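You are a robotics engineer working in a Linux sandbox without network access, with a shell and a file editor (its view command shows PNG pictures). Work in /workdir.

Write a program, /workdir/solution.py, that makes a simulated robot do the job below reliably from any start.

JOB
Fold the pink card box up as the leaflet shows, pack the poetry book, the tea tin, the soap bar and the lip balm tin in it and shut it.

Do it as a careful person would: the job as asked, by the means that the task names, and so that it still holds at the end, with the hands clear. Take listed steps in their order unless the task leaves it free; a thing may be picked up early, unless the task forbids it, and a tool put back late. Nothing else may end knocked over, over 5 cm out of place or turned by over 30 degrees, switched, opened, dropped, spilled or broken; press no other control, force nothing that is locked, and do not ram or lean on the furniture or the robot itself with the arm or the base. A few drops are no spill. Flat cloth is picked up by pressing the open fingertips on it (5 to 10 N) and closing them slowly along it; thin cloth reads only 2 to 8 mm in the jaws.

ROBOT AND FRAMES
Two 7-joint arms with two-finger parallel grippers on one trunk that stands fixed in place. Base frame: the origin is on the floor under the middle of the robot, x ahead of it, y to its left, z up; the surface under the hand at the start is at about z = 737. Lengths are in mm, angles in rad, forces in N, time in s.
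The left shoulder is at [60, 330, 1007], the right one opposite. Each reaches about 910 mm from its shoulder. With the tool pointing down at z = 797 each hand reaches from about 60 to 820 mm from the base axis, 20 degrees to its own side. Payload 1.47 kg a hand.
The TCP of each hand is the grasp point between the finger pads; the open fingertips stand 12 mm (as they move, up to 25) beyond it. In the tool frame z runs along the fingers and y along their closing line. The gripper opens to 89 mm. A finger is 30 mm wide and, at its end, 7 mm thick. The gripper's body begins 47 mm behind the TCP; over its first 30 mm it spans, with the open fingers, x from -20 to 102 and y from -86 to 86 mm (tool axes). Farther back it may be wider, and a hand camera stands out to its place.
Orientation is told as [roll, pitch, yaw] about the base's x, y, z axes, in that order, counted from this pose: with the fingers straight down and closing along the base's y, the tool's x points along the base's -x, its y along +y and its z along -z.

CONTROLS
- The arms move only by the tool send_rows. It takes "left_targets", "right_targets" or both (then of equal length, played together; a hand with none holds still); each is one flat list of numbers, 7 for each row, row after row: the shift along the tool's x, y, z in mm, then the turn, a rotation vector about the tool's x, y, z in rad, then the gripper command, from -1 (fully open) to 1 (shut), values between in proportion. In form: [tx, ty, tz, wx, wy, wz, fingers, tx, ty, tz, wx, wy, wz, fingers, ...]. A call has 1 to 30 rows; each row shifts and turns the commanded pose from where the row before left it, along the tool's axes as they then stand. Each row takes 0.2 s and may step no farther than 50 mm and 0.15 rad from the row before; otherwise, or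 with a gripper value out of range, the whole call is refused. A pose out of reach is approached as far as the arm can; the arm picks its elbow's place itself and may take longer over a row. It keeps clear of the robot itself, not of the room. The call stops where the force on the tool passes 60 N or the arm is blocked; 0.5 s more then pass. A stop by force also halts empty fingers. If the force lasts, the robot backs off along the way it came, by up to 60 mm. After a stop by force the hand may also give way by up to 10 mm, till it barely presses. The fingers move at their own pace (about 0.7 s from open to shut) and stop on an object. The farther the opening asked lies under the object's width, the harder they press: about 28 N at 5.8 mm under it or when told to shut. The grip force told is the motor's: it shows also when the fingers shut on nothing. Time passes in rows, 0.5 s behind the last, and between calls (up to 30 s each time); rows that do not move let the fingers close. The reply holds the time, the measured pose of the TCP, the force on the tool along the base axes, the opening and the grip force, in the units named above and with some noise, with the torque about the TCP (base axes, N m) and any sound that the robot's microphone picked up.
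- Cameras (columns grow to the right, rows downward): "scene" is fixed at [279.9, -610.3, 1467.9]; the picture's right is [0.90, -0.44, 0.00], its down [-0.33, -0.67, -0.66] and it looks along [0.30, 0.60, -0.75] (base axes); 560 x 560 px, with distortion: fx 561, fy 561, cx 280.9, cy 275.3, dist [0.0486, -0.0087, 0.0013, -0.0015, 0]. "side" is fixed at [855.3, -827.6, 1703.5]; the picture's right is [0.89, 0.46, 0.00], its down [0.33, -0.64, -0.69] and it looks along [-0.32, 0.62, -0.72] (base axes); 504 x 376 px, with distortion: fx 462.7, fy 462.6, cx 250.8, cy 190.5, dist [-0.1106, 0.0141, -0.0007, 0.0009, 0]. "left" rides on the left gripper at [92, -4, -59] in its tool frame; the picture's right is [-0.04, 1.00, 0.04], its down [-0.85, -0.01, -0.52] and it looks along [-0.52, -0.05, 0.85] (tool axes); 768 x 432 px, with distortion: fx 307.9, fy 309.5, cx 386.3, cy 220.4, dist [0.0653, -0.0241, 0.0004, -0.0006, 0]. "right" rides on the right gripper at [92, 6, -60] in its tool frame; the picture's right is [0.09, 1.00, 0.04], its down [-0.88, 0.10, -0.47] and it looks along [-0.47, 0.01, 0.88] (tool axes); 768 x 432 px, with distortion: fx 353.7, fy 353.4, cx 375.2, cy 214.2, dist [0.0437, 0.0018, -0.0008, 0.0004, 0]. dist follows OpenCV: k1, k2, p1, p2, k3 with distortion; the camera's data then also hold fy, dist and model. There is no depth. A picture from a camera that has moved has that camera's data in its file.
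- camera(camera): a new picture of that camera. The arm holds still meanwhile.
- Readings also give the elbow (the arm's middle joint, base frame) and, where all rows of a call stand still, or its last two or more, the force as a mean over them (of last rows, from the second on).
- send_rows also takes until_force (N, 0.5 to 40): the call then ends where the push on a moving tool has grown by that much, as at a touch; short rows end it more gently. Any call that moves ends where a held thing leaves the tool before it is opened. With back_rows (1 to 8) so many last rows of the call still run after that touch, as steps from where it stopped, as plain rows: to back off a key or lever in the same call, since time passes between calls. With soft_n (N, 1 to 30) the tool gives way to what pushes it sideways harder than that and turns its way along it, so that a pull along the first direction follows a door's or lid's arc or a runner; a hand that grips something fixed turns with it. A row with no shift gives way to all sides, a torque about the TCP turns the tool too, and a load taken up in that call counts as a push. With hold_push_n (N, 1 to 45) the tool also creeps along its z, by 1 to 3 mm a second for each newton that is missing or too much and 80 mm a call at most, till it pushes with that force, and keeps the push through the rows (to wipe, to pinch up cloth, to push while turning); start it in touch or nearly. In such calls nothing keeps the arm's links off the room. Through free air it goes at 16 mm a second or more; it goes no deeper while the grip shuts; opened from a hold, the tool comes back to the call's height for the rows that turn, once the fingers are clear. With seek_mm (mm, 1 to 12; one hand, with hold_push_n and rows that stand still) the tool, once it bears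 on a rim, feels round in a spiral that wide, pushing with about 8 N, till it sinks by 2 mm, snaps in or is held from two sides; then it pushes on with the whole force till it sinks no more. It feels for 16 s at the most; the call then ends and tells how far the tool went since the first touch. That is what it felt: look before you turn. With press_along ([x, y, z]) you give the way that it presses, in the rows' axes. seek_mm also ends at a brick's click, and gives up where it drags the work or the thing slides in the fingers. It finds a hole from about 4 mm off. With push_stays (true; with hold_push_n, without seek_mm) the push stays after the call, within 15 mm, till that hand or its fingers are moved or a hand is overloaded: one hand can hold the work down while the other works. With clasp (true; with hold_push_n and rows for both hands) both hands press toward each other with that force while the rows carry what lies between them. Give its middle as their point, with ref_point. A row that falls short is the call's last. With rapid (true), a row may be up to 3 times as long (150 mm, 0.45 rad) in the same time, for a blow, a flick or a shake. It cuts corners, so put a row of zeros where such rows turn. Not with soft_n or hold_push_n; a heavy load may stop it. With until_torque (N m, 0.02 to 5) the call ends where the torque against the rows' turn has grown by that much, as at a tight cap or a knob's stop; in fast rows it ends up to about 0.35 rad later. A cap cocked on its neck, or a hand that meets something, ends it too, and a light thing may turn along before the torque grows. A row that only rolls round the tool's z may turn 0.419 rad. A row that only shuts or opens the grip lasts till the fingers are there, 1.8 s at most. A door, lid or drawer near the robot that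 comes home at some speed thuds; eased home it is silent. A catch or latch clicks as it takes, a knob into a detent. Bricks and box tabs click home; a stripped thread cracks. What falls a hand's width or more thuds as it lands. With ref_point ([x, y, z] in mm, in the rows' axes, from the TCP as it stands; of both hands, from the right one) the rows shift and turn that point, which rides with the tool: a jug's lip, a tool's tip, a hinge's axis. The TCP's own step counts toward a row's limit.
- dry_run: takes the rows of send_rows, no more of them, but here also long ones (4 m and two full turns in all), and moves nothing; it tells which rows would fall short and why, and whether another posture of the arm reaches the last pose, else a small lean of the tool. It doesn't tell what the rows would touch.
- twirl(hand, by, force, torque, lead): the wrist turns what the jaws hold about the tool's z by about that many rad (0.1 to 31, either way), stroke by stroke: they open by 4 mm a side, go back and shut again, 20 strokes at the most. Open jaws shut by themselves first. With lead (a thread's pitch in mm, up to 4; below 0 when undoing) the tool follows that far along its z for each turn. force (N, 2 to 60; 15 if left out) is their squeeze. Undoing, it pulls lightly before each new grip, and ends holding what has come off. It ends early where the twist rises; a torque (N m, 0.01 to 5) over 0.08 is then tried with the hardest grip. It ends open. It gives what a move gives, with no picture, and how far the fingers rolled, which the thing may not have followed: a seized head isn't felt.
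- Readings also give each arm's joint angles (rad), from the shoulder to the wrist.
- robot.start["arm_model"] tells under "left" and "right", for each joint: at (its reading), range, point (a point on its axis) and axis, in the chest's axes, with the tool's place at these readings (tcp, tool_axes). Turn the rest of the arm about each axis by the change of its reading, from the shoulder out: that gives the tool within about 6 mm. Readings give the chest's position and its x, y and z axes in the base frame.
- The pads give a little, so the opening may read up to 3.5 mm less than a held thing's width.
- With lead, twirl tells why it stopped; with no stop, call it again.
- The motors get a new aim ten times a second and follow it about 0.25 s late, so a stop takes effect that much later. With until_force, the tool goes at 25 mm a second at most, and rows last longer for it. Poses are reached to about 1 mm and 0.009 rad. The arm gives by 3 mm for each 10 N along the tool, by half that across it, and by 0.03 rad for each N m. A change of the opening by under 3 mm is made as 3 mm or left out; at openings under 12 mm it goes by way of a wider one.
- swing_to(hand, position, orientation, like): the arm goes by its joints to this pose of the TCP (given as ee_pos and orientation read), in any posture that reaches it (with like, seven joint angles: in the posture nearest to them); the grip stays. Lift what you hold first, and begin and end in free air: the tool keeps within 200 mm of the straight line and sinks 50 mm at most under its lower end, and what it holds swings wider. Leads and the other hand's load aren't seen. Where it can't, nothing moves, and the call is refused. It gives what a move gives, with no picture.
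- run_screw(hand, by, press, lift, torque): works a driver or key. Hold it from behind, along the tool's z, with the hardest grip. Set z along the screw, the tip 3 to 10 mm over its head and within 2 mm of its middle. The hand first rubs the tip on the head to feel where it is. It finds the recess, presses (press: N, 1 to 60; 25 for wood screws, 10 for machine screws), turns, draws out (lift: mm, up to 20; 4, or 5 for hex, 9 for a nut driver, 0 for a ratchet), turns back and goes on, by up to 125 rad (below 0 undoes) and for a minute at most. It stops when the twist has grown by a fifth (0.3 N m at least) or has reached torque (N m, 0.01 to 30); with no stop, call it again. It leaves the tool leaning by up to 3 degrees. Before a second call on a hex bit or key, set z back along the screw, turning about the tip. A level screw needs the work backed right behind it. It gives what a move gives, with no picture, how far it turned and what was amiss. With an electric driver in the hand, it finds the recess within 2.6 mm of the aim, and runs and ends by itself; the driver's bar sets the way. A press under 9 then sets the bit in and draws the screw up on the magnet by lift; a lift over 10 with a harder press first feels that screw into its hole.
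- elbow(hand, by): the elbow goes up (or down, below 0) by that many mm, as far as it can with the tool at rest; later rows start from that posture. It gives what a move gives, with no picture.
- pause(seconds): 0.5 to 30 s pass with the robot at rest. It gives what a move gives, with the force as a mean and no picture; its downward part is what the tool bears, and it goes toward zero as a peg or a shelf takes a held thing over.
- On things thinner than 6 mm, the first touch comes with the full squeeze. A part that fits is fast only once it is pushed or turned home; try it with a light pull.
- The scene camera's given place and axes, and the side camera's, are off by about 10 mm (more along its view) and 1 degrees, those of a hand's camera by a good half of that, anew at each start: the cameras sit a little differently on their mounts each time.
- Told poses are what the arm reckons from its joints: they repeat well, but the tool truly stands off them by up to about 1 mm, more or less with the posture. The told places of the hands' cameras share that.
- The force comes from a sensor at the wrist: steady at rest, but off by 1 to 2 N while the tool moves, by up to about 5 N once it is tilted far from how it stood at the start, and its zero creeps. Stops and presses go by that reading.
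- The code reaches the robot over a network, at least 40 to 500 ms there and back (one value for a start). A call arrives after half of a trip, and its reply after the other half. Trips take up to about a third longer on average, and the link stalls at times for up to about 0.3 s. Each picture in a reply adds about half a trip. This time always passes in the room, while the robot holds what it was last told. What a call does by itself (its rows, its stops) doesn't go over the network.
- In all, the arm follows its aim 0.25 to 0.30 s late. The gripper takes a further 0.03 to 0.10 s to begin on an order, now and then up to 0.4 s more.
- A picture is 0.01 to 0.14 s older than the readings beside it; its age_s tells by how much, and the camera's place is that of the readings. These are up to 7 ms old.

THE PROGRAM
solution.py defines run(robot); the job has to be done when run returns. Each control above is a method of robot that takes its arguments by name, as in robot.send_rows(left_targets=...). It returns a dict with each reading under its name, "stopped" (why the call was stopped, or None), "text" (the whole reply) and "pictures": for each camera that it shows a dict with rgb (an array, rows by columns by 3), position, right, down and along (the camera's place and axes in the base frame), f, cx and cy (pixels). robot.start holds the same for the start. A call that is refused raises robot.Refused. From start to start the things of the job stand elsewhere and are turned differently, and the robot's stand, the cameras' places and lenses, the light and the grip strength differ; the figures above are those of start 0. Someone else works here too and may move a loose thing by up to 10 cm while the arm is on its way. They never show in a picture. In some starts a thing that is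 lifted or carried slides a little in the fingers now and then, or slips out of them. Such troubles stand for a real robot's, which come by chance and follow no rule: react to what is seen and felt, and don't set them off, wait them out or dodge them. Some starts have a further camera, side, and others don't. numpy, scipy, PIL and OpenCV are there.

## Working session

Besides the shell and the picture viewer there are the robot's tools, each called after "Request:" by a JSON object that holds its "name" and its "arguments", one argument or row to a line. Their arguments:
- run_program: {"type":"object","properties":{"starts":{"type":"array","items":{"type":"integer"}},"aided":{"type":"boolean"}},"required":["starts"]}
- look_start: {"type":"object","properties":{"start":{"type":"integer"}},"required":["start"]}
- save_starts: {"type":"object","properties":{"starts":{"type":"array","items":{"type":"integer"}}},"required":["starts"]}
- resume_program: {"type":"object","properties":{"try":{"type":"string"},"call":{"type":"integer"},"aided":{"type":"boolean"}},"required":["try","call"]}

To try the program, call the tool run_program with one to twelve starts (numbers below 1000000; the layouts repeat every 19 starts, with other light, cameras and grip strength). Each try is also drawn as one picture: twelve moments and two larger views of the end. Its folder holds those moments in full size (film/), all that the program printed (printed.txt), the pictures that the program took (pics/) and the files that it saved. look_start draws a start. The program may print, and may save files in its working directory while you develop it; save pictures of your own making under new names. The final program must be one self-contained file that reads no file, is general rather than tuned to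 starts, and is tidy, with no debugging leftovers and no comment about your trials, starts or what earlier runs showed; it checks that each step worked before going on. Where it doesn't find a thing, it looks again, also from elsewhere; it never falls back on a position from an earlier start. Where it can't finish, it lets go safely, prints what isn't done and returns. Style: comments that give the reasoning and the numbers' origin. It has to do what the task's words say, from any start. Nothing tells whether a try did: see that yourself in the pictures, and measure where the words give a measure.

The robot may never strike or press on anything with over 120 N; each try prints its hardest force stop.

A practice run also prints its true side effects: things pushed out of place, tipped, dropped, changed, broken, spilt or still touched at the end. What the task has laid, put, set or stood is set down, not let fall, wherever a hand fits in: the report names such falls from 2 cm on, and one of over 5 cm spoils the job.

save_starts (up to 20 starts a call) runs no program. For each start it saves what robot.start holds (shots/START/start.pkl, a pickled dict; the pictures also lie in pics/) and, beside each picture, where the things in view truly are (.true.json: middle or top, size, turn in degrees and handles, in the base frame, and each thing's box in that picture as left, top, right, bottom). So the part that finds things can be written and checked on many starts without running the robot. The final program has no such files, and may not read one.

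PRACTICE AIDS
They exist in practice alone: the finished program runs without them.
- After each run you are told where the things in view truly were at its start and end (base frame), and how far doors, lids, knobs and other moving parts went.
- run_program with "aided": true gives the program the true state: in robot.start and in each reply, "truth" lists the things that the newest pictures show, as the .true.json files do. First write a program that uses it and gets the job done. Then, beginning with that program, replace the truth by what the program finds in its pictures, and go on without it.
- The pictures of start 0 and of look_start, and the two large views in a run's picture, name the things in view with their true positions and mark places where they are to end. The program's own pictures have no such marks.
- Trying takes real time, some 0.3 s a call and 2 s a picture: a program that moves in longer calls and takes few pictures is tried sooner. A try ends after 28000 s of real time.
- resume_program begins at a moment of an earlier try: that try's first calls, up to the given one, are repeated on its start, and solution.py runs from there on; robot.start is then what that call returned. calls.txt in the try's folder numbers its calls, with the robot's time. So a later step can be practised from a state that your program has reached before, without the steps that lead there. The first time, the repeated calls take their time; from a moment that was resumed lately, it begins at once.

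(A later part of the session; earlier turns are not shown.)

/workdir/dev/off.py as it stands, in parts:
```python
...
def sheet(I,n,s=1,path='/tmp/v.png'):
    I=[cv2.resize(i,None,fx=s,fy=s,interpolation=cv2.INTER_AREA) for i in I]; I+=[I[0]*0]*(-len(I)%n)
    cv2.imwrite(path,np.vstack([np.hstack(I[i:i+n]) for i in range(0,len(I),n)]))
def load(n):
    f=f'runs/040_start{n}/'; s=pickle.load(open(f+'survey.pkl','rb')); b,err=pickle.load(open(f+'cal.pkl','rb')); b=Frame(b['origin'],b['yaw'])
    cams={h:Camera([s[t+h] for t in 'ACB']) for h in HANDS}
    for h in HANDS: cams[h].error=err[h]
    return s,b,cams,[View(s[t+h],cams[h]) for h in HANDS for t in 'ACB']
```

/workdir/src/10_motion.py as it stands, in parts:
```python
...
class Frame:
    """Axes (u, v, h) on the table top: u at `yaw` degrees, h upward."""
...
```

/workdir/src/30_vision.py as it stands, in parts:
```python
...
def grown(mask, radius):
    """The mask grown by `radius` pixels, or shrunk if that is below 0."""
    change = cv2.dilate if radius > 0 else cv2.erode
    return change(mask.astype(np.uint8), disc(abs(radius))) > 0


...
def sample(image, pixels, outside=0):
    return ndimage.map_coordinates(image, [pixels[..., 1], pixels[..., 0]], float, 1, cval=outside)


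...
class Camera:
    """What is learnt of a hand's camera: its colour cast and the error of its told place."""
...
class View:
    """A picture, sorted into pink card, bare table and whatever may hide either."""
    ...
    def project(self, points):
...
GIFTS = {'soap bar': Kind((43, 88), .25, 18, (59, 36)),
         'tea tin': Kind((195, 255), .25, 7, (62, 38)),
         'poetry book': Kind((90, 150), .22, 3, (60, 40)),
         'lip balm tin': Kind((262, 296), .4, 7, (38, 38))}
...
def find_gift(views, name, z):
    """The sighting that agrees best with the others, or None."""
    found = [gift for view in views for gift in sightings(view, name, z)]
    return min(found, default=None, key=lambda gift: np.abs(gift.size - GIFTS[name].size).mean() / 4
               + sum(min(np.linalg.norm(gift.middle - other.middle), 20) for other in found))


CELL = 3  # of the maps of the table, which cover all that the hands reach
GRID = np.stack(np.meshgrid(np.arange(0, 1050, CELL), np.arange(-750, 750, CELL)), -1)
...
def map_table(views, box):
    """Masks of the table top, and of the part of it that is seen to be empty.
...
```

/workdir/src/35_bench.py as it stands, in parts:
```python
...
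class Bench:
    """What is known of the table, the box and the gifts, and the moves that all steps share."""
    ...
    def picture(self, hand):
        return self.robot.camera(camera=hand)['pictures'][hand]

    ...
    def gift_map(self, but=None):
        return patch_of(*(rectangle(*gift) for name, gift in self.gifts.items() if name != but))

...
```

```bash
cd /workdir && cut -c1-250 runs/041_start1008/log.txt; echo ------; cut -c1-250 runs/041_start1010/log.txt
```

```text
survey 1.0
[12] seen v01 1.00 err[0.7 0.2] -0.0
goal [380.  -50.  740.6] -94.16666666666667 right
way [[430.86534991564116, -68.0438184977026, 108.90051122864566], [421.888990501424, -93.05163477034965, 108.90051122864566], [421.888990501424, -93.05163477034965, 265.8333333333333], [421.888990501424, -53.05163477034965, 265.8333333333333]] 0
pick soap bar Grip(hand='left', heading=351.03953552246094, lean=0) Gift(middle=array([292.2,  94.8]), yaw=81.03953552246094, size=array([53.8, 35.2]))
[17] gift soap bar h0 v02 [198.7 120.8] 62 [57.3 34.9] true[198. 119.9 8.4] 62 [56.0, 35.0] 0
[20] gripped 57.3 l tip[199.2 121.1 4.2] F[-0. 0.2 0.3] w55.9 box[-0.7 -0.2 1.4] 109 0
  [21] TEXT stopped in row 5 (left hand): the held thing left the tool; the commanded pose is now the measured one
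pick soap bar Grip(hand='left', heading=351.24039459228516, lean=0) Gift(middle=array([292. ,  94.5]), yaw=81.24039459228516, size=array([57.3, 34.9]))
[27] gift soap bar h0 v03 [198.5 120.5] 63 [57.4 35. ] true[198. 119.9 8.4] 62 [56.0, 35.0] 0
[30] gripped 57.4 l tip[198.4 120.7 3.7] F[-0.2 -0. 0.3] w55.9 box[-0.7 -0.2 1.4] 109 0
park soap bar [264. 165.] 0.0
[33] gift soap bar h60 v04 [271.4 125.4] 63 [61.3 32. ] true[274.2 123.4 67.4] 63 [56.0, 35.0] 0
[34] lowered -0.1 l tip[274.1 124.4 3.6] F[ 0.2 -0.1 1.2] w55.9 box[-0.7 -0.2 1.4] 109 0
pick lip balm tin Grip(hand='right', heading=367.6746826171875, lean=0) Gift(middle=array([ 440.3, -279.8]), yaw=82.6746826171875, size=array([37. , 35.9]))
[41] gift lip balm tin h0 v05 [-205.3 99.8] 48 [38.1 37.9] true[-205.1 100.4 8.4] 15 [38.0, 38.0] 0
[44] gripped 38.1 r tip[-205.3 99.3 3.4] F[0. 0. 0.3] w37.3 box[-0.7 -0.2 1.4] 109 0
park lip balm tin [ 459. -348.] 0.10700654285459876
[47] gift lip balm tin h60 v06 [-276.7 102.7] 10 [38.3 35.3] true[-273.7 107. 67.4] 15 [38.0, 38.0] 0
[48] lowered -0.7 r tip[-274. 105.2 3.2] F[-0.1 0.1 0.6] w37.3 box[-0.7 -0.2 1.4] 109 0
[54] slide l tip[ 35.6 -35.6 2.5] F[1.5 1.3 6.6] w0.0 r tip[-36.4 117.4 2.6] F[-2.6 5.9 17.7] w0.0 box[-0.7 -0.2 1.4] 109 0
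[56] slid l tip[53.9 94.6 2.4] F[ 0.7 -0.9 6.8] w0.0 r tip[-97.5 20.5 2.6] F[-1.4 4.7 12.6] w0.0 box[-9.5 4.9 1.4] 109 0
[60] POOR v07 0.14 err[33.5 35.7] 91.7
[60] seen v08 1.00 err[0.2 1.2] 0.1
way [[428.1350525287153, -79.14092463625448, 109.34797695406132], [421.888990501424, -93.05163477034965, 109.34797695406132], [421.888990501424, -93.05163477034965, 265.8333333333333], [421.888990501424, -53.05163477034965, 265.8333333333333]] 2
[63] slide l tip[ 35.6 -36.4 2.3] F[1.1 0.2 6.2] w0.0 r tip[-35.8 118.9 2.6] F[ 0.2 6.6 18.7] w0.0 box[-0.2 -1.2 1.4] 109 0
[65] slid l tip[64.2 87.9 2.4] F[ 1.6 -1.6 7.1] w0.0 r tip[-87.9 14. 2.7] F[-1.1 4. 11.4] w0.0 box[-4.6 1.4 1.4] 110 0
[69] POOR v09 0.14 err[34.4 35.9] 91.6
[69] seen v10 1.00 err[0.8 0.8] 0.0
way [[427.4251205058457, -83.73860453565106, 109.73162741920231], [421.888990501424, -93.05163477034965, 109.73162741920231], [421.888990501424, -93.05163477034965, 265.8333333333333], [421.888990501424, -53.05163477034965, 265.8333333333333]] 1
  fly miss {'right': np.float64(2.0)}
[74] slide l tip[ 35. -36. 2.3] F[1.3 0.8 5. ] w0.0 r tip[-35.9 118.8 2.5] F[-1.1 3.9 10.8] w0.0 box[-0.8 -0.8 1.4] 110 0
[76] slid l tip[68.8 86.4 2.4] F[1.7 0.5 5.5] w0.0 r tip[-83.2 12.4 2.7] F[-0.4 2.7 8.3] w0.0 box[-0.8 -0.8 1.4] 110 0
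[80] POOR v11 0.14 err[34.1 35.7] 91.8
[80] seen v12 1.00 err[0.6 1.2] 0.2
way [[427.19919199839984, -84.17682355216932, 109.95006457955964], [421.888990501424, -93.05163477034965, 109.95006457955964], [421.888990501424, -93.05163477034965, 265.8333333333333], [421.888990501424, -53.05163477034965, 265.8333333333333]] 1
[83] slide l tip[ 34.7 -35.6 2.5] F[1.8 1.6 7.2] w0.0 r tip[-34.6 118.7 2.6] F[-1.1 2.5 8.2] w0.0 box[-0.6 -1.2 1.4] 110 0
[85] slid l tip[69.3 84.2 2.5] F[ 0.8 -1.7 7. ] w0.0 r tip[-82.9 11.9 2.8] F[-0.9 2.9 8.2] w0.0 box[-2.1 0.4 1.4] 110 0
[89] POOR v13 0.14 err[33.2 35.5] 91.5
[89] seen v14 1.00 err[0.1 1. ] -0.1
way [[426.57396916487363, -86.80036212657966, 110.23023319245311], [421.888990501424, -93.05163477034965, 110.23023319245311], [421.888990501424, -93.05163477034965, 265.8333333333333], [421.888990501424, -53.05163477034965, 265.8333333333333]] 2
[92] slide l tip[ 35.3 -35.9 2.4] F[2.4 0.9 6.9] w0.0 r tip[-34.2 118.9 2.4] F[-0.8 3.4 10. ] w0.0 box[-0.1 -1.1 1.4] 110 0
[94] slid l tip[71.7 82.1 2.3] F[ 1.7 -2.7 9.2] w0.0 r tip[-81.1 10.9 2.8] F[-0.7 2.8 7.6] w0.0 box[-0.7 0.2 1.4] 110 0
  fly miss {'left': np.float64(2.3)}
[100] POOR v15 0.14 err[32.9 35. ] 91.9
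[100] seen v16 1.00 err[-0.4 0.3] 0.1
way [[426.47179742452744, -88.19082981298253, 110.4329434803368], [421.888990501424, -93.05163477034965, 110.4329434803368], [421.888990501424, -93.05163477034965, 265.8333333333333], [421.888990501424, -53.05163477034965, 265.8333333333333]] 2
[103] slide l tip[ 34.6 -35.7 2.3] F[1.9 1.6 7.3] w0.0 r tip[-34.3 118.1 2.7] F[-0.6 2.6 7.6] w0.0 box[ 0.4 -0.3 1.4] 110 0
[105] slid l tip[73.6 81.5 2.2] F[ 0.7 -1.6 7.2] w0.0 r tip[-81. 10.2 2.9] F[-0.7 1.5 6. ] w0.0 box[ 0.4 -0.3 1.4] 111 0
[109] POOR v17 0.13 err[32.8 35.4] 91.5
[109] seen v18 1.00 err[-0.3 1.1] -0.0
STATE BW=-0 FW=0 IW=-0 LBE=0 LFE=0 LLW=0 LS=0 L=0 LF=0 RBE=0 RFE=0 RLW=0 RS=0 WT=-0
------
survey 0.99
[12] seen v01 1.00 err[0.3 0.9] 0.2
goal [470. -50. 742.] -94.16666666666667 right
way [[636.8009828980815, -73.0916754937444, -85.75060138758259], [511.888990501424, -53.05163477034965, -85.75060138758259], [511.888990501424, -53.05163477034965, -94.16666666666667], [511.888990501424, -53.05163477034965, -94.16666666666667]] 1
[15] slide l tip[-84.6 43. 2.7] F[-0.4 -0.7 4.5] w0.0 r tip[84.5 42.4 3. ] F[ 0.3 -1.3 5.1] w0.0 box[-0.3 -0.9 1. ] -86 0
[17] slid l tip[-111.4 -69.4 2.7] F[ 0.4 -1.5 5.6] w0.0 r tip[ 54.8 -90.9 2.9] F[-0.2 1.9 6. ] w0.0 box[-19.5 -84.7 1. ] -84 0
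  fly miss {'right': np.float64(2.4)}
[23] POOR v02 0.48 err[ 0.4 -18.5] -0.1
[23] seen v03 0.98 err[ 0.4 -0.2] 0.1
way [[550.5482799150191, -58.83452958657698, -83.74740590531334], [511.888990501424, -53.05163477034965, -83.74740590531334], [511.888990501424, -53.05163477034965, -94.16666666666666], [511.888990501424, -53.05163477034965, -94.16666666666666]] 0
  fly miss {'left': np.float64(2.3)}
[28] slide l tip[-84.9 44.4 2.7] F[-1.2 -1.6 7.7] w0.0 r tip[84.1 41.9 3.1] F[-0. -1.2 6.4] w0.0 box[-0.4 0.2 1. ] -84 0
[29] slid l tip[-92. 20.6 2.6] F[-0.1 -2.4 8.1] w0.0 r tip[72.5 -9.1 2.9] F[0.2 1.9 5.8] w0.0 box[ -6.3 -26.3 1. ] -84 0
  fly miss {'left': np.float64(2.6)}
[35] seen v04 1.00 err[0.5 0.8] 0.2
way [[524.5725812281336, -55.589510035134026, -83.37102827657156], [511.888990501424, -53.05163477034965, -83.37102827657156], [511.888990501424, -53.05163477034965, -94.16666666666669], [511.888990501424, -53.05163477034965, -94.16666666666669]] 0
[38] slide l tip[-84.5 44.2 2.8] F[-0.5 -0.7 4.3] w0.0 r tip[84.3 41.8 2.8] F[ 0.3 -1.9 7.4] w0.0 box[-0.4 0.2 1. ] -83 0
[39] slid l tip[-85.3 47.3 2.8] F[ 0.2 -1.1 5.3] w0.0 r tip[78.2 15.7 2.9] F[-0.1 1.1 6.4] w0.0 box[-2.3 -7.6 1. ] -83 0
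[43] seen v05 1.00 err[-0.1 0.5] 0.2
way [[517.1520183000127, -53.93795190617316, -83.30567647885688], [511.888990501424, -53.05163477034965, -83.30567647885688], [511.888990501424, -53.05163477034965, -94.16666666666667], [511.888990501424, -53.05163477034965, -94.16666666666667]] 0
[46] slide l tip[-83.4 44.4 2.5] F[-0.9 -1. 6.2] w0.0 r tip[83.4 41.8 3. ] F[ 0.5 -2. 7.1] w0.0 box[ 0.1 -0.5 1. ] -83 0
[47] slid l tip[-81.4 53.8 2.9] F[-0.3 -2.4 7.2] w0.0 r tip[79.3 22.8 3. ] F[-0.3 2. 5.7] w0.0 box[-1.2 -3.3 1. ] -83 0
[51] seen v06 1.00 err[0.5 0.9] 0.0
way [[514.6866807629775, -53.42295996546292, -83.22894768595833], [511.888990501424, -53.05163477034965, -83.22894768595833], [511.888990501424, -53.05163477034965, -94.16666666666666], [511.888990501424, -53.05163477034965, -94.16666666666666]] 0
  fly miss {'left': np.float64(2.4)}
[56] slide l tip[-84. 44.6 2.6] F[-1.4 -1.5 7. ] w0.0 r tip[83.2 41.8 2.7] F[ 0.6 -1.1 7.1] w0.0 box[-0.4 0.1 1. ] -83 0
[57] slid l tip[-81. 56.9 2.7] F[ 0.1 -2.2 7.2] w0.0 r tip[79.9 24.6 3. ] F[0. 1.8 5.7] w0.0 box[-0.5 -0.9 1. ] -83 0
  fly miss {'right': np.float64(3.0)}
[63] seen v07 1.00 err[0.1 0.4] 0.3
way [[514.1044615606664, -53.07925075302819, -83.21655346701833], [511.888990501424, -53.05163477034965, -83.21655346701833], [511.888990501424, -53.05163477034965, -94.16666666666667], [511.888990501424, -53.05163477034965, -94.16666666666667]] 0
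  fly miss {'left': np.float64(2.0)}
[68] slide l tip[-84.5 44.7 2.8] F[-0.5 -0.6 6.7] w0.0 r tip[85.9 41.2 2.7] F[ 0.5 -1.6 6.6] w0.0 box[-0.1 -0.4 1. ] -83 0
[69] slid l tip[-81.9 57.7 2.8] F[-0.2 -1.9 7.4] w0.0 r tip[82.7 25.8 2.7] F[0.2 2.1 6.1] w0.0 box[-0.1 -0.4 1. ] -83 0
[73] seen v08 1.00 err[-0. 0.6] 0.1
STATE BW=-0 FW=0 IW=-0 LBE=0 LFE=0 LLW=0 LS=0 L=0 RBE=0 RFE=0 RLW=0 RS=0 WT=-0
```

```bash
cd /workdir && cut -c1-220 runs/041_start1021/log.txt
```

```text
survey 1.0
[12] seen v01 1.00 err[-0.4 -0. ] 0.4
goal [400.   20.  731.4] -88.33333333333333 left
way [[475.86940577480453, 13.709264939050307, -95.00491530959454], [441.98223190345243, 21.22155818721069, -95.00491530959454], [441.98223190345243, 21.22155818721069, -88.33333333333331], [441.98223190345243, 21.2215581
[15] slide l tip[-83.9 40.3 2.8] F[-1.5 -2.4 7.4] w0.0 r tip[84.8 46.3 3.5] F[ 2.1 -0.9 7.4] w0.0 box[0.3 1. 1.6] -95 0
[16] slid l tip[-88. -2.4 3. ] F[-1.7 1.6 6.2] w0.0 r tip[79.1 21.6 3.3] F[ 1.2 -1. 8.2] w0.0 box[ -0.9 -31.2 1.6] -89 0
[20] seen v02 0.96 err[-0.9 0.4] 0.4
way [[443.34747943207617, 21.981500318786722, -88.56169175372202], [441.98223190345243, 21.22155818721069, -88.56169175372202], [441.98223190345243, 21.22155818721069, -88.33333333333331], [441.98223190345243, 21.2215581
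== [20] 42s fold the left side up
[23] press r tip[54.8 0.3 3.2] F[-1. 0. 26.6] w0.0 box[ 0.9 -0.4 1.6] -89 0
[24] seen v03 0.87 err[-0.3 1. ] 0.2
[26] in l tip[-132.4 -1.2 3.1] F[-8.5 -1.7 9.6] w33.6 box[ 0.3 -1. 1.6] -89 0
[27] lifted l tip[-117.6 -1.3 35.2] F[-8.3 -0.3 4.7] w33.6 LS=48 box[ 0.3 -1. 1.6] -89 0
  fly miss {'left': np.float64(2.1)}
[34] over l tip[-58.9 0.2 18.7] F[-2.9 -0.5 7.7] w32.6 LBE=-47 LFE=-47 LS=151 box[ 0.3 -1. 1.6] -89 0
[37] seen v04 0.87 err[-0.2 1.1] 0.2
== [37] 78s fold the right side up
[42] press l tip[-55. 0.2 2.8] F[ 0.5 1.1 27.1] w0.0 LBE=-23 LFE=-23 LS=88 box[ 1.2 -1.1 1.6] -89 0
[43] seen v05 0.91 err[-0.9 -0.5] 0.2
[45] in r tip[132.6 0.6 3.6] F[ 6.8 -0.5 6.9] w33.3 box[0.9 0.5 1.6] -89 0
[46] lifted r tip[118.2 -0.3 35.5] F[6.8 0.6 3. ] w33.3 RS=48 box[0.9 0.5 1.6] -89 0
[51] over r tip[59.5 0.6 19.3] F[ 1.8 -0.8 8.4] w32.3 RBE=-49 RFE=-50 RS=152 box[0.9 0.5 1.6] -89 0
[54] seen v06 0.88 err[-1.3 -0.9] 0.2 right back ear=-16/-24
== [54] 114s fold the right ears in
[59] press l tip[-42.5 12.5 6.3] F[ 0.8 -1.1 26.4] w0.0 RS=89 box[ 1.3 -0.1 1.6] -89 0
[60] seen v07 0.92 err[-2. 0.8] 0.2 right back ear=-18/-24
[64] ear r tip[ 71.4 -16.1 7.3] F[-0.5 -0.1 0.1] w0.0 RBE=-24 RFE=154 RS=86 box[ 2. -0.8 1.6] -89 0
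[69] ear r tip[73.4 21. 7.5] F[-0.3 0.3 0.2] w0.0 RBE=153 RFE=88 box[ 2. -0.8 1.6] -89 0
[72] seen v08 0.95 err[-1.6 1.1] 0.4
== [72] 160s fold the left ears in
[77] press r tip[43.6 11.4 6.9] F[-2. 0.1 23.9] w0.0 RBE=87 box[ 2.6 -1.2 1.6] -89 0
[78] seen v09 1.00 err[-0.6 -0.9] 0.1
[82] ear l tip[-70.4 -15. 7.2] F[ 0.5 -0.9 0.1] w0.0 LFE=154 LS=86 box[0.6 0.9 1.6] -89 0
[87] ear l tip[-72.4 21.8 7.8] F[ 0.9 -0.4 0.2] w0.0 LBE=153 LFE=88 box[0.6 0.9 1.6] -89 0
[90] seen v10 1.00 err[-0.3 -1.1] 0.4
== [90] 205s fold the front wall up
[93] in l tip[ 20.1 -127.5 3.5] F[-0.2 -9.8 6.3] w33.6 LBE=88 box[0.3 1.1 1.6] -89 0
[94] lifted l tip[ 20.1 -111.9 38.7] F[ 0.4 -11.4 4.9] w33.9 IW=15 WT=31 box[0.3 1.1 1.6] -89 0
[100] step4 l tip[-17.2 -15.9 79.7] F[-0.6 -2.1 3.3] w32.0 FW=82 IW=11 WT=37 box[0.4 3.1 1.6] -90 0
[103] seen v11 0.95 err[-0.5 -1. ] 0.6
== [103] 233s roll the inner wall in
  fly miss {'left': np.float64(2.2)}
[109] rolled l tip[-20.1 -25.7 18.2] F[0.6 5.1 9.8] w0.0 FW=91 IW=55 LFE=92 LS=91 RFE=92 RS=91 WT=99 box[0.5 0. 1.6] -89 0
[111] press l tip[-21.5 -19.4 4.7] F[ 1.6 2.3 18.2] w0.0 FW=89 IW=58 LFE=91 RFE=91 box[0.5 0. 1.6] -89 0
[116] pinch r tip[ 60.4 -52. 9.6] F[ 0.4 -1. 1.5] w9.3 IW=108 WT=72 box[ 0.4 -1. 1.6] -89 0
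  [121] TEXT heard: click, click
[121] press r tip[ 60.7 -49.6 49.5] F[-3.3 1.9 24.8] w0.0 IW=90 WT=90 box[ 0.4 -2. 1.6] -89 0
[127] seen v12 0.99 err[0.6 0. ] 0.4 wall top=113/90
WRONG ['wall top']
[130] press r tip[43.4 11.9 6.8] F[ 0.2 -1.5 27.3] w0.0 box[ 0.4 -0. 1.6] -89 0
[131] seen v13 0.94 err[ 0. -1.2] -0.0 wall top=110/90 inner wall=82/89
[136] rolled l tip[-23.5 -31. 11.3] F[-0.2 -0.7 0.4] w0.0 box[-0. 1.2 1.6] -89 0
[138] press l tip[-23.7 -25.9 3.9] F[ 4.7 0.4 16.6] w0.0 box[-0. 1.2 1.6] -89 0
[143] pinch r tip[ 60.3 -51.1 10.1] F[-1.4 1.9 1.7] w9.6 box[-1.1 0.2 1.6] -89 0
[148] press r tip[ 60.8 -49.6 49.4] F[-2.6 1.9 24.9] w0.0 IW=87 WT=92 box[-1.1 0.2 1.6] -89 0
  fly miss {'left': np.float64(9.2)}
[157] seen v14 1.00 err[-0. 0.7] 0.4
== [157] 353s fold the back wall up
  fly miss {'right': np.float64(2.4)}
[162] press r tip[ 49.6 158.6 4.9] F[-0.6 -0.8 28.5] w0.0 box[ 0. -0.7 1.6] -90 0
[163] seen v15 1.00 err[0.8 1.2] 0.2
[166] grip l tip[-106.8 15.2 25.4] F[-0.6 -1. 0.6] w3.2 box[ 0.2 -1.2 1.6] -90 0
[168] up l tip[-106.8 75.4 40.4] F[-2.1 -5.2 6.4] w2.9 BW=88 LBE=89 RBE=89 box[-0.4 51.8 55.6] -90 88
  fly miss {'left': np.float64(2.0)}
[176] seen v16 0.99 err[ 1.1 -0.4] 0.4
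== [176] 396s fold the right wing
[181] press l tip[-41.8 144.3 4.6] F[ 2. -0.7 26.8] w0.0 BW=46 LBE=87 RBE=87 box[-1. 16.9 40.6] -90 46
[182] seen v17 0.96 err[ 0.5 -0.5] 0.7
[184] in r tip[119.7 158.4 3.7] F[10. -1.6 9.1] w33.6 box[-0.3 17.1 40.6] -90 46
[185] lifted r tip[107.9 158.4 29.7] F[8.5 1.2 4.5] w33.6 RLW=48 box[-0.3 17.1 40.6] -90 46
[190] over r tip[ 61.4 157.6 9.6] F[ 2.9 -0.8 1.8] w32.3 RLW=165 box[-0.3 17.1 40.6] -90 46
  fly miss {'right': np.float64(2.3)}
[195] seen v18 1.00 err[-0.3 -0.5] 0.2 right wing=92/98
== [195] 437s fold the left wing
[200] press r tip[ 43.2 144.2 5. ] F[-0.4 0.1 27.9] w0.0 RLW=98 box[ 0.3 17. 40.6] -90 46
[201] seen v19 0.94 err[ 1.1 -0.3] 0.7
[203] in l tip[-119.6 158.7 3.6] F[-8.9 -1.7 7.5] w33.3 box[-0.9 16.8 40.6] -90 46
[204] lifted l tip[-108.6 158.8 28.3] F[-7.8 1. 3. ] w33.3 LLW=46 box[-0.9 16.8 40.6] -90 46
[209] over l tip[-60.6 157.6 9.7] F[ 0.1 -1.3 3. ] w32.0 LLW=164 box[-0.9 16.8 40.6] -90 46
[212] seen v20 0.99 err[ 0.9 -0.5] 0.2 left wing=92/97
== [212] 477s fold the flap
  fly miss {'left': np.float64(2.4)}
[217] in l tip[-10.3 213.3 3.4] F[-3. 5.9 9.4] w33.3 LLW=97 box[-0.9 17. 40.6] -90 46
[218] lifted l tip[-10.2 201.3 28.3] F[-1.2 10.6 4.4] w33.9 LF=47 box[-0.9 17. 40.6] -90 46
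[223] over l tip[-54.8 181.1 31.9] F[-0.8 3.5 1.2] w32.6 LF=88 box[ 0.1 17. 40.6] -89 46
[226] seen v21 0.99 err[ 0.5 -0.1] -0.2 left wing=92/97
== [226] 508s set the box on its floor
[232] grip l tip[-106.4 44.8 44.5] F[-0.5 -0.1 0.2] w2.9 box[ 0.4 17.6 40.6] -89 46
[239] seen v22 1.00 err[-1. 1.2] 0.1
== [239] 536s pack the soap bar
pick soap bar Grip(hand='left', heading=305.23079681396484, lean=0) Gift(middle=array([427.9, 265.6]), yaw=125.23079681396484, size=array([59.7, 36.5]))
[243] gift soap bar h0 v23 [-248. 34.] -56 [58.4 37.7] true[-248.3 34. 8.6] -56 [58.0, 36.0] 0
[246] gripped 37.7 l tip[-248. 34.2 4. ] F[-1. -0.6 0.3] w36.5 BW=44 box[ 1. -1.2 1.6] -89 0
[251] gift soap bar h63 v24 true[-66.9 3.2 72.6] -0 [58.0, 36.0] 0
[252] lowered -0.1 l tip[-66.8 1.9 6.8] F[-0.6 -0.8 1.1] w36.5 box[ 1. -1.2 1.6] -89 0
[256] gift soap bar h0 v25 [-66.3 2.2] 0 [58.4 38. ] true[-66.9 3.2 11.6] -0 [58.0, 36.0] 0
== [256] 567s pack the tea tin
pick tea tin Grip(hand='left', heading=275.5695343017578, lean=0) Gift(middle=array([657.5, 208.8]), yaw=5.5695343017578125, size=array([56.3, 34.2]))
[261] gift tea tin h0 v26 [-185. 263.3] 4 [57.8 34.7] true[-185.6 262.8 8.6] 4 [58.0, 35.0] 0
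[264] gripped 57.8 l tip[-185.1 263.4 3.2] F[-0.4 -0.5 0.5] w57.6 LF=50 box[ 1. -1.2 1.6] -89 0
  [268] TEXT left hand out of reach, approached as far as the arm can: row 28 (row 28: joint 7 at its end (1 is at the shoulder); short by 3.0 mm and 0.035 rad)
  fly miss {'left': 4.5}
  [270] TEXT left hand out of reach, approached as far as the arm can: row 1 (row 1: joint 7 at its end (1 is at the shoulder); short by 4.0 mm and 0.052 rad)
  fly miss {'left': 4.9}
  [272] TEXT left hand out of reach, approached as far as the arm can: row 1 (row 1: joint 7 at its end (1 is at the shoulder); short by 4.0 mm and 0.052 rad)
  fly miss {'left': 4.9}
[274] gift tea tin h63 v27 [-25.8 2.1] 3 [56.4 33.7] true[-22.9 3.3 71.6] 3 [58.0, 35.0] 0
  [275] TEXT left hand out of reach, approached as far as the arm can: row 5 (row 5: joint 7 at its end (1 is at the shoulder); short by 3.0 mm and 0.017 rad)
[275] lowered 43.3 l tip[-22.7 1.9 50.3] F[-0.5 -0.8 0. ] w57.6 box[ 1. -1.2 1.6] -89 0
[279] gift tea tin h0 v28 [-23. 1.7] 3 [57.7 34.1] true[-22.9 2.3 11.6] 3 [58.0, 35.0] 0
== [279] 602s pack the poetry book
pick poetry book Grip(hand='right', heading=447.01062774658203, lean=0) Gift(middle=array([ 488.2, -270.2]), yaw=177.01062774658203, size=array([59.1, 42.3]))
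[285] gift poetry book h0 v29 [290.1 82.5] -4 [63.6 44.8] true[289.8 81.9 8.6] -4 [62.0, 41.0] 0
[288] gripped 63.6 r tip[290.1 81.5 3.5] F[-0. -0.4 0.1] w62.1 box[ 1. -1.2 1.6] -89 0
  fly miss {'right': np.float64(2.4)}
[295] gift poetry book h63 v30 true[30.1 5.2 70.6] -0 [62.0, 41.0] 0
[296] lowered -0.5 r tip[28.1 6.6 6.1] F[-0. -0.5 1.5] w62.1 box[ 0. -0.2 1.6] -89 0
[300] gift poetry book h0 v31 [28. 6.7] 0 [63.7 43.8] true[29.1 6.2 11.6] -0 [62.0, 41.0] 0
== [300] 646s pack the lip balm tin
pick lip balm tin Grip(hand='right', heading=391.1021976470947, lean=0) Gift(middle=array([ 323.7, -209.9]), yaw=106.10219764709473, size=array([36. , 35.2]))
[305] gift lip balm tin h0 v32 [224.7 -83. ] -60 [36.7 35.9] true[224.3 -82.8 8.6] 69 [36.0, 36.0] 0
[308] gripped 36.7 r tip[225.4 -84.2 4.4] F[ 0.1 -0.3 0.6] w35.5 box[ 0. -0.2 1.6] -89 0
[311] gift lip balm tin h63 v33 [81.1 1.7] -87 [37.2 36. ] true[81. 0.2 70.6] -51 [36.0, 36.0] 0
[312] lowered 0.9 r tip[78.3 1.6 7.8] F[ 0.3 -0.7 0.8] w35.5 box[-1. 0.9 1.6] -89 0
[316] gift lip balm tin h0 v34 [78.7 1.1] -0 [38.1 36.3] true[81. 0.2 11.6] -51 [36.0, 36.0] 0
== [316] 672s shut the lid
  fly miss {'right': np.float64(2.2)}
[324] press r tip[ 20.7 -66.3 41. ] F[ 1. -0.7 26.5] w0.0 box[-1. 0.9 1.6] -89 0
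[326] up l tip[-30.1 48.2 117.5] F[-0.9 1.4 0.6] w0.0 r tip[ 20.8 -67.7 41. ] F[ 1.7 -3.5 27.6] w0.0 BW=91 L=13 box[-1. 0.9 4.6] -89 3
[328] pinned l tip[-29.7 48.1 49.9] F[-1.2 -0.2 22.6] w0.0 LBE=90 L=57 box[-1. 0.9 1.6] -89 0
[335] 24 l tip[-29.5 48.4 48.7] F[-1.5 5. 22.9] w0.0 r tip[ 20.8 -54.3 61.1] F[ 0.6 -6.1 0.3] w0.0 L=66 LF=104 box[-1. 0.9 1.6] -89 0
[338] 15 l tip[-29.6 46.9 47.8] F[-0.3 4. 22.4] w0.0 r tip[ 20.6 -56.6 46.6] F[ 0.8 -4.1 0.2] w0.0 L=74 box[-1. 0.9 1.6] -89 0
[339] off l tip[-29.4 47.7 47.2] F[-1.6 -1.1 27.5] w0.0 r tip[ 20.4 -74.2 46. ] F[-0.1 -0.4 -0.5] w0.0 L=79 LF=97 box[-1. 0.9 1.6] -89 0
  [342] TEXT stopped in row 6 (right hand): the force on the tool passed its limit at 67 N (the readings are from after the stop); the commanded pose is now the measured one
[342] STOP l tip[-32.6 52.4 47.9] F[-3.1 -0.5 4.8] w0.0 r tip[ 72.3 -31.3 67.4] F[ 2.8 -3.9 7.7] w0.0 BW=86 L=82 LF=92 box[-3.9 2.9 1.6] -88 0
TROUBLE the right hand was stopped: stopped in row 6 (right hand): the force on the tool passed its limit at 67 N (the readings are from after the stop); the commanded pose is now the measured one
  fly miss {'left': np.float64(2.3), 'right': np.float64(3.3)}
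[350] seen v35 0.84 err[-0.3 26.6] 0.6 flap=-25/59 back wall=90/52 lid=90/47
WRONG ['flap']
  [352] TEXT right hand out of reach, approached as far as the arm can: row 2 (row 2: the arm would meet the robot's body; short by 2.0 mm and 0.105 rad)
  fly miss {'left': np.float64(143.5), 'right': np.float64(139.8)}
  [354] TEXT right hand out of reach, approached as far as the arm can: row 1 (row 1: the arm would meet the robot's body; short by 33.0 mm and 0.087 rad)
  fly miss {'left': np.float64(107.2), 'right': np.float64(138.6)}
  [356] TEXT right hand out of reach, approached as far as the arm can: row 1 (row 1: the arm would meet the robot's body; short by 33.0 mm and 0.087 rad)
  fly miss {'left': np.float64(80.6), 'right': np.float64(137.4)}
TROUBLE a hand does not reach its place
[361] seen v36 0.87 err[-0.7 24. ] 0.4 flap=-24/59 back wall=86/52 lid=94/47
WRONG ['flap']
  [363] TEXT right hand out of reach, approached as far as the arm can: row 1 (row 1: the arm would meet the robot's body; short by 2.0 mm and 0.07 rad)
  fly miss {'left': np.float64(154.1), 'right': np.float64(143.6)}
  [365] TEXT right hand out of reach, approached as far as the arm can: row 1 (row 1: the arm would meet the robot's body; short by 2.0 mm and 0.087 rad)
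  fly miss {'left': np.float64(150.7), 'right': np.float64(142.4)}
  [367] TEXT right hand out of reach, approached as far as the arm can: row 1 (row 1: the arm would meet the robot's body; short by 2.0 mm and 0.087 rad)
  fly miss {'left': np.float64(148.1), 'right': np.float64(141.3)}
TROUBLE a hand does not reach its place
[372] seen v37 0.85 err[-0.9 24.7] 0.2 flap=-10/59 back wall=87/52 lid=91/47
WRONG ['flap']
STATE BW=52 FW=89 IW=87 LBE=88 LFE=90 LLW=97 LS=90 L=47 LF=59 RBE=87 RFE=90 RLW=97 RS=90 WT=92
```

```bash
cd /workdir && sed -n '262,276p' runs/041_start1021/calls.txt | cut -c1-300; cat runs/041_start1021/printed.txt; ls runs/041_start1021/pics | head -5; cat runs/041_start1021/pics/$(ls runs/041_start1021/pics | grep json | sed -n 40p) | head -c 1200; ls dev
```

```text
262 575.5 s send_rows
263 577.7 s send_rows
264 579.7 s send_rows
265 581.3 s send_rows
266 582.1 s send_rows
267 585.1 s send_rows
268 591.3 s send_rows
269 592.4 s pause
270 593.2 s send_rows
271 594.2 s pause
272 595.1 s send_rows
273 596.1 s pause
274 596.2 s camera
275 598.1 s send_rows
276 599.8 s send_rows
Not done: a hand does not reach its place
000_left.json
000_left.png
000_right.json
000_right.png
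000_scene.json
{"position": [392.6, 130.5, 876.5], "right": [0.9989, 0.0445, -0.0181], "down": [0.047, -0.8249, 0.5634], "along": [0.0102, -0.5636, -0.826], "f": 341.9, "cx": 381.0, "cy": 223.7, "fy": 341.5, "dist": [0.0942, -0.0236, 0.0014, -0.0006, 0], "model": "radial", "age_s": 0.037}40_fold_v1.py
build.sh
dbg.py
e1.py
e2.py
e3.py
e4.py
e5.py
e_spring.py
last.sh
leaf0.png
lib0.py
none.py
off.py
p1.py
scenes0.png
scenes1.png
scenes2.png
steps.py
t_gifts.py
t_plan.py
util.py
v1.png
v2.png
```

View /workdir/runs/041_start1021/film.png

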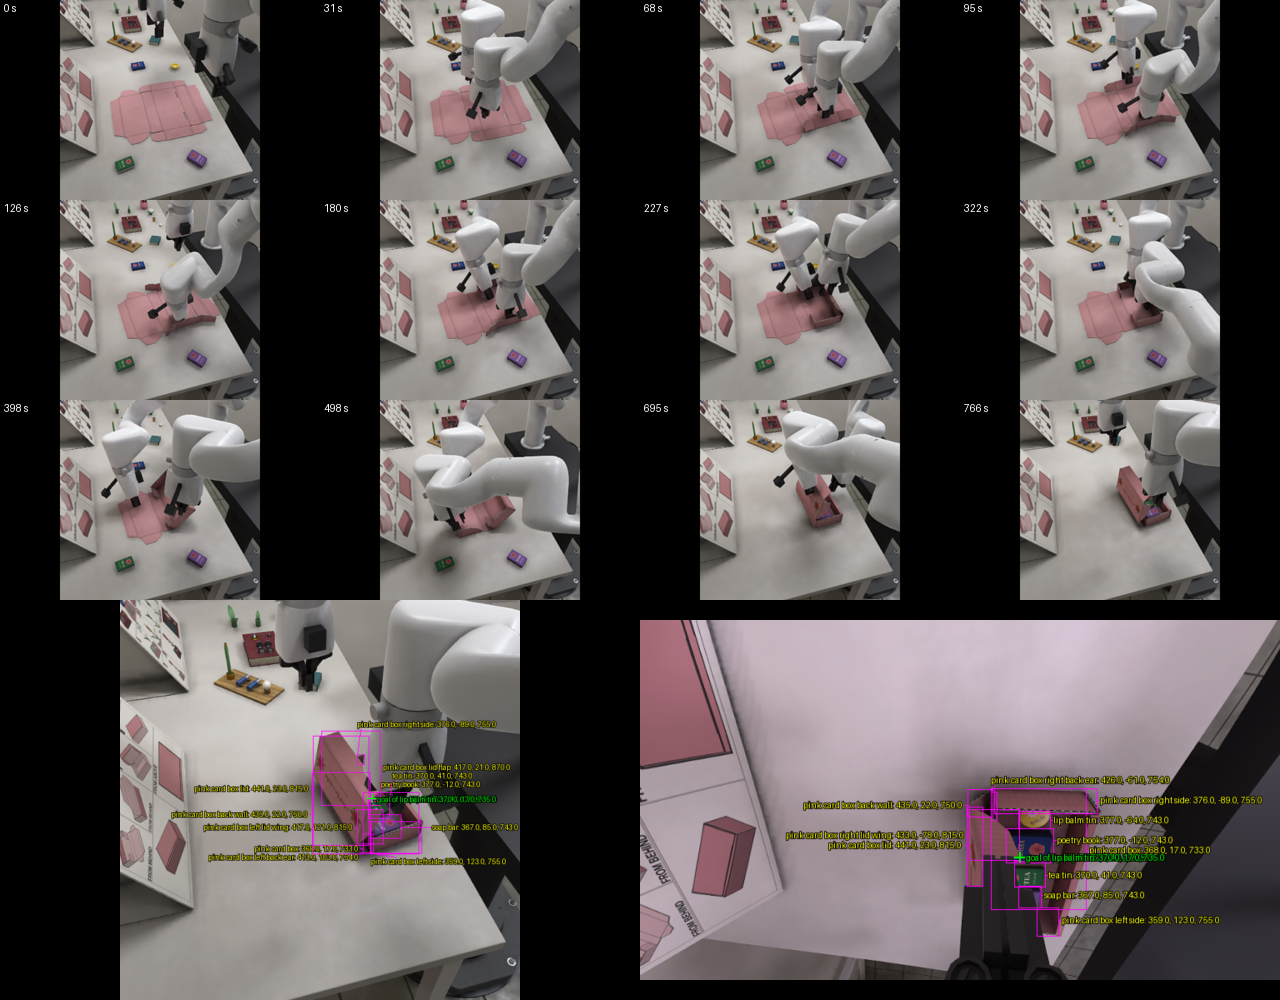

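```bash
cd /workdir
python - <<'E'
import json,glob,collections
c=collections.Counter(); names=collections.Counter()
for d in glob.glob('shots/*'):
    seen={}
    for f in glob.glob(d+'/pics/*.true.json'):
        j=json.load(open(f)); j=j if isinstance(j,list) else j.get('things',j)
        for t in j: seen[t['name']]=t
    for n,t in seen.items():
        if n in('soap bar','tea tin','poetry book','lip balm tin'): c[n,round(t.get('tilt',-1)/10)*10]+=1
        elif not n.startswith('pink'): names[n]+=1
print(c); print(names)
E
cat dev/t_plan.py dev/t_gifts.py
```

```text
Counter({('poetry book', 0): 59, ('tea tin', 0): 59, ('soap bar', 0): 59, ('lip balm tin', 0): 59})
Counter({'small bulb': 12, 'battery cover': 5, 'battery': 5, 'lamp stem': 4, 'parts board': 2})
exec(open('/workdir/dev/off.py').read())
I=[]
class R: start={}
for f in sorted(glob.glob('runs/040*/survey.pkl')):
    s,b,cams,V=load(f[14:18]); z=b.origin[2]
    B=Bench.__new__(Bench); B.box=b; B.bends={}; B.table=Frame([0,0,z],0); B.top,empty=map_table(V,b); B.gifts={n:find_gift(V,n,z) for n in GIFTS}
    air=(np.cumsum(B.top,axis=1)==0)&(GRID[...,0]>175); B.clutter=grown(grown(~(empty|air|grown(B.gift_map(),25/CELL)),-2),2)
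    t0=time.time(); goal,lead=choose_place(B); way,sw=plan_slide(B,goal); zone=sw|patch_of(goal.base(FOLDING_ROOM))
    im=np.zeros((*GRID.shape[:2],3),'u1'); im[B.top]=160; im[zone]+=np.uint8([0,50,0]); im[B.clutter]=(0,0,110); im[B.clutter&zone]=(0,0,255); im[B.gift_map()]=(255,0,0)
    pl=lambda P,c:cv2.polylines(im,[cell(P).astype('i4')],True,c); pl(b.base(BLANK),(255,0,255)); pl(goal.base(BLANK),(255,255,255)); o=''
    def set_down(B,n,grip,g,fl): pl([B.gifts[n].middle,g.middle],(0,255,255)); pl(rectangle(*g),(0,255,255)); B.gifts[n]=g
    for n,g in list(B.gifts.items()):
        hit=zone[patch_of(rectangle(*g))].any(); gr=choose_grip(B,n,not hit); pl([g.middle,g.middle+90*unit(gr.heading)],(0,0,0))
        if hit: park(B,n,gr,zone)
        o+=f" {n[0]}:{gr.hand[0]}{gr.lean or ''}{'P' if hit else '' if fits_for_packing(n,g,gr) else '!'}"
    print(f[14:18],goal.origin[:2],lead,np.count_nonzero(sw&B.clutter),o,round(time.time()-t0,1))
    I.append(np.ascontiguousarray(im.transpose(1,0,2)[::-1,::-1][40:310,60:440]))
sheet(I,4,1)
exec(open('/workdir/dev/off.py').read())
I=[]
def err(g,t): return '-' if g is None else f"{g.middle-t['centre'][:2]}{wrap(g.yaw-90-t['yaw'],180) if t['size'][0]!=t['size'][1] else 0:.0f}{np.round(g.size-t['size'][1::-1]).astype(int)}"
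for f in sorted(glob.glob('runs/040*/survey.pkl')):
    s,b,cams,V=load(f[14:18]); z=b.origin[2]; t0=time.time(); c=find_blank(V,737); o=f'{f[14:18]} {b.local(c.origin)[:2].round()} {wrap(c.yaw-b.yaw):.0f} {time.time()-t0:.1f}s'
    for n in GIFTS:
        t=s['truth'][n]; A=[g for v in V for g in sightings(v,n,z)]; k=sum(np.linalg.norm(g.middle-t['centre'][:2])<15 for g in A)
        o+=f" |{n[0]} {k}/{len(A)} {err(find_gift(V,n,z),t)}"
        if t['centre'][0]<600: o+=' c'+err(find_gift([View(s[n],cams[s[n]['hand']])],n,z),t)
    print(' '.join(o.split()).replace('[ ','['))
    top,empty=map_table(V,b); X=np.insert(GRID.astype(float),2,z,axis=-1)
    im=np.nanmedian([[sample(v.picture['rgb'][...,c],v.project(X),np.nan) for c in (2,1,0)] for v in V],0).transpose(1,2,0); im=np.nan_to_num(im).astype('u1').copy()
    im[empty]=im[empty]//2+np.uint8([0,100,0]); im[top&~grown(top,-1)]=(0,0,255); I.append(np.ascontiguousarray(im.transpose(1,0,2)[::-1,::-1]))
sheet(I,4,.8)
```

```bash
cd /workdir && cat > dev/t_map.py <<'E'
exec(open('/workdir/dev/off.py').read())
def views_of(f):
    d=pickle.load(open(f,'rb')); V=[]
    for p,c in zip(d['pics'],d['cams']):
        C=Camera.__new__(Camera); C.__dict__.update(c); V.append(View(p,C))
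    return d,V,Frame(d['box']['origin'],d['box']['yaw'])
if __name__=='__main__':
  I=[]
  for r in sys.argv[1:]:
    d,V,b=views_of(r+'/v01.pkl'); z=b.origin[2]; top,empty=map_table(V,b); X=np.insert(GRID.astype(float),2,z,axis=-1)
    B=Bench.__new__(Bench); B.gifts={n:find_gift(V,n,z) for n in GIFTS}
    air=(np.cumsum(top,axis=1)==0)&(GRID[...,0]>175); cl=grown(grown(~(empty|air|grown(B.gift_map(),25/CELL)),-2),2)
    im=np.nanmedian([[sample(v.picture['rgb'][...,c],v.project(X),np.nan) for c in (2,1,0)] for v in V],0).transpose(1,2,0); im=np.nan_to_num(im).astype('u1').copy()
    im[cl&~grown(cl,-1)]=(0,200,0); im[top&~grown(top,-1)]=(0,0,255)
    for x in range(100,1000,100): cv2.line(im,(x//CELL,245),(x//CELL,255),(255,0,0))
    I.append(np.ascontiguousarray(im.transpose(1,0,2)[::-1,::-1]))
  sheet(I,min(3,len(I)),1)
E
python -W ignore dev/t_map.py runs/041_start1010 runs/041_start1008
```

```text
(no output)
```

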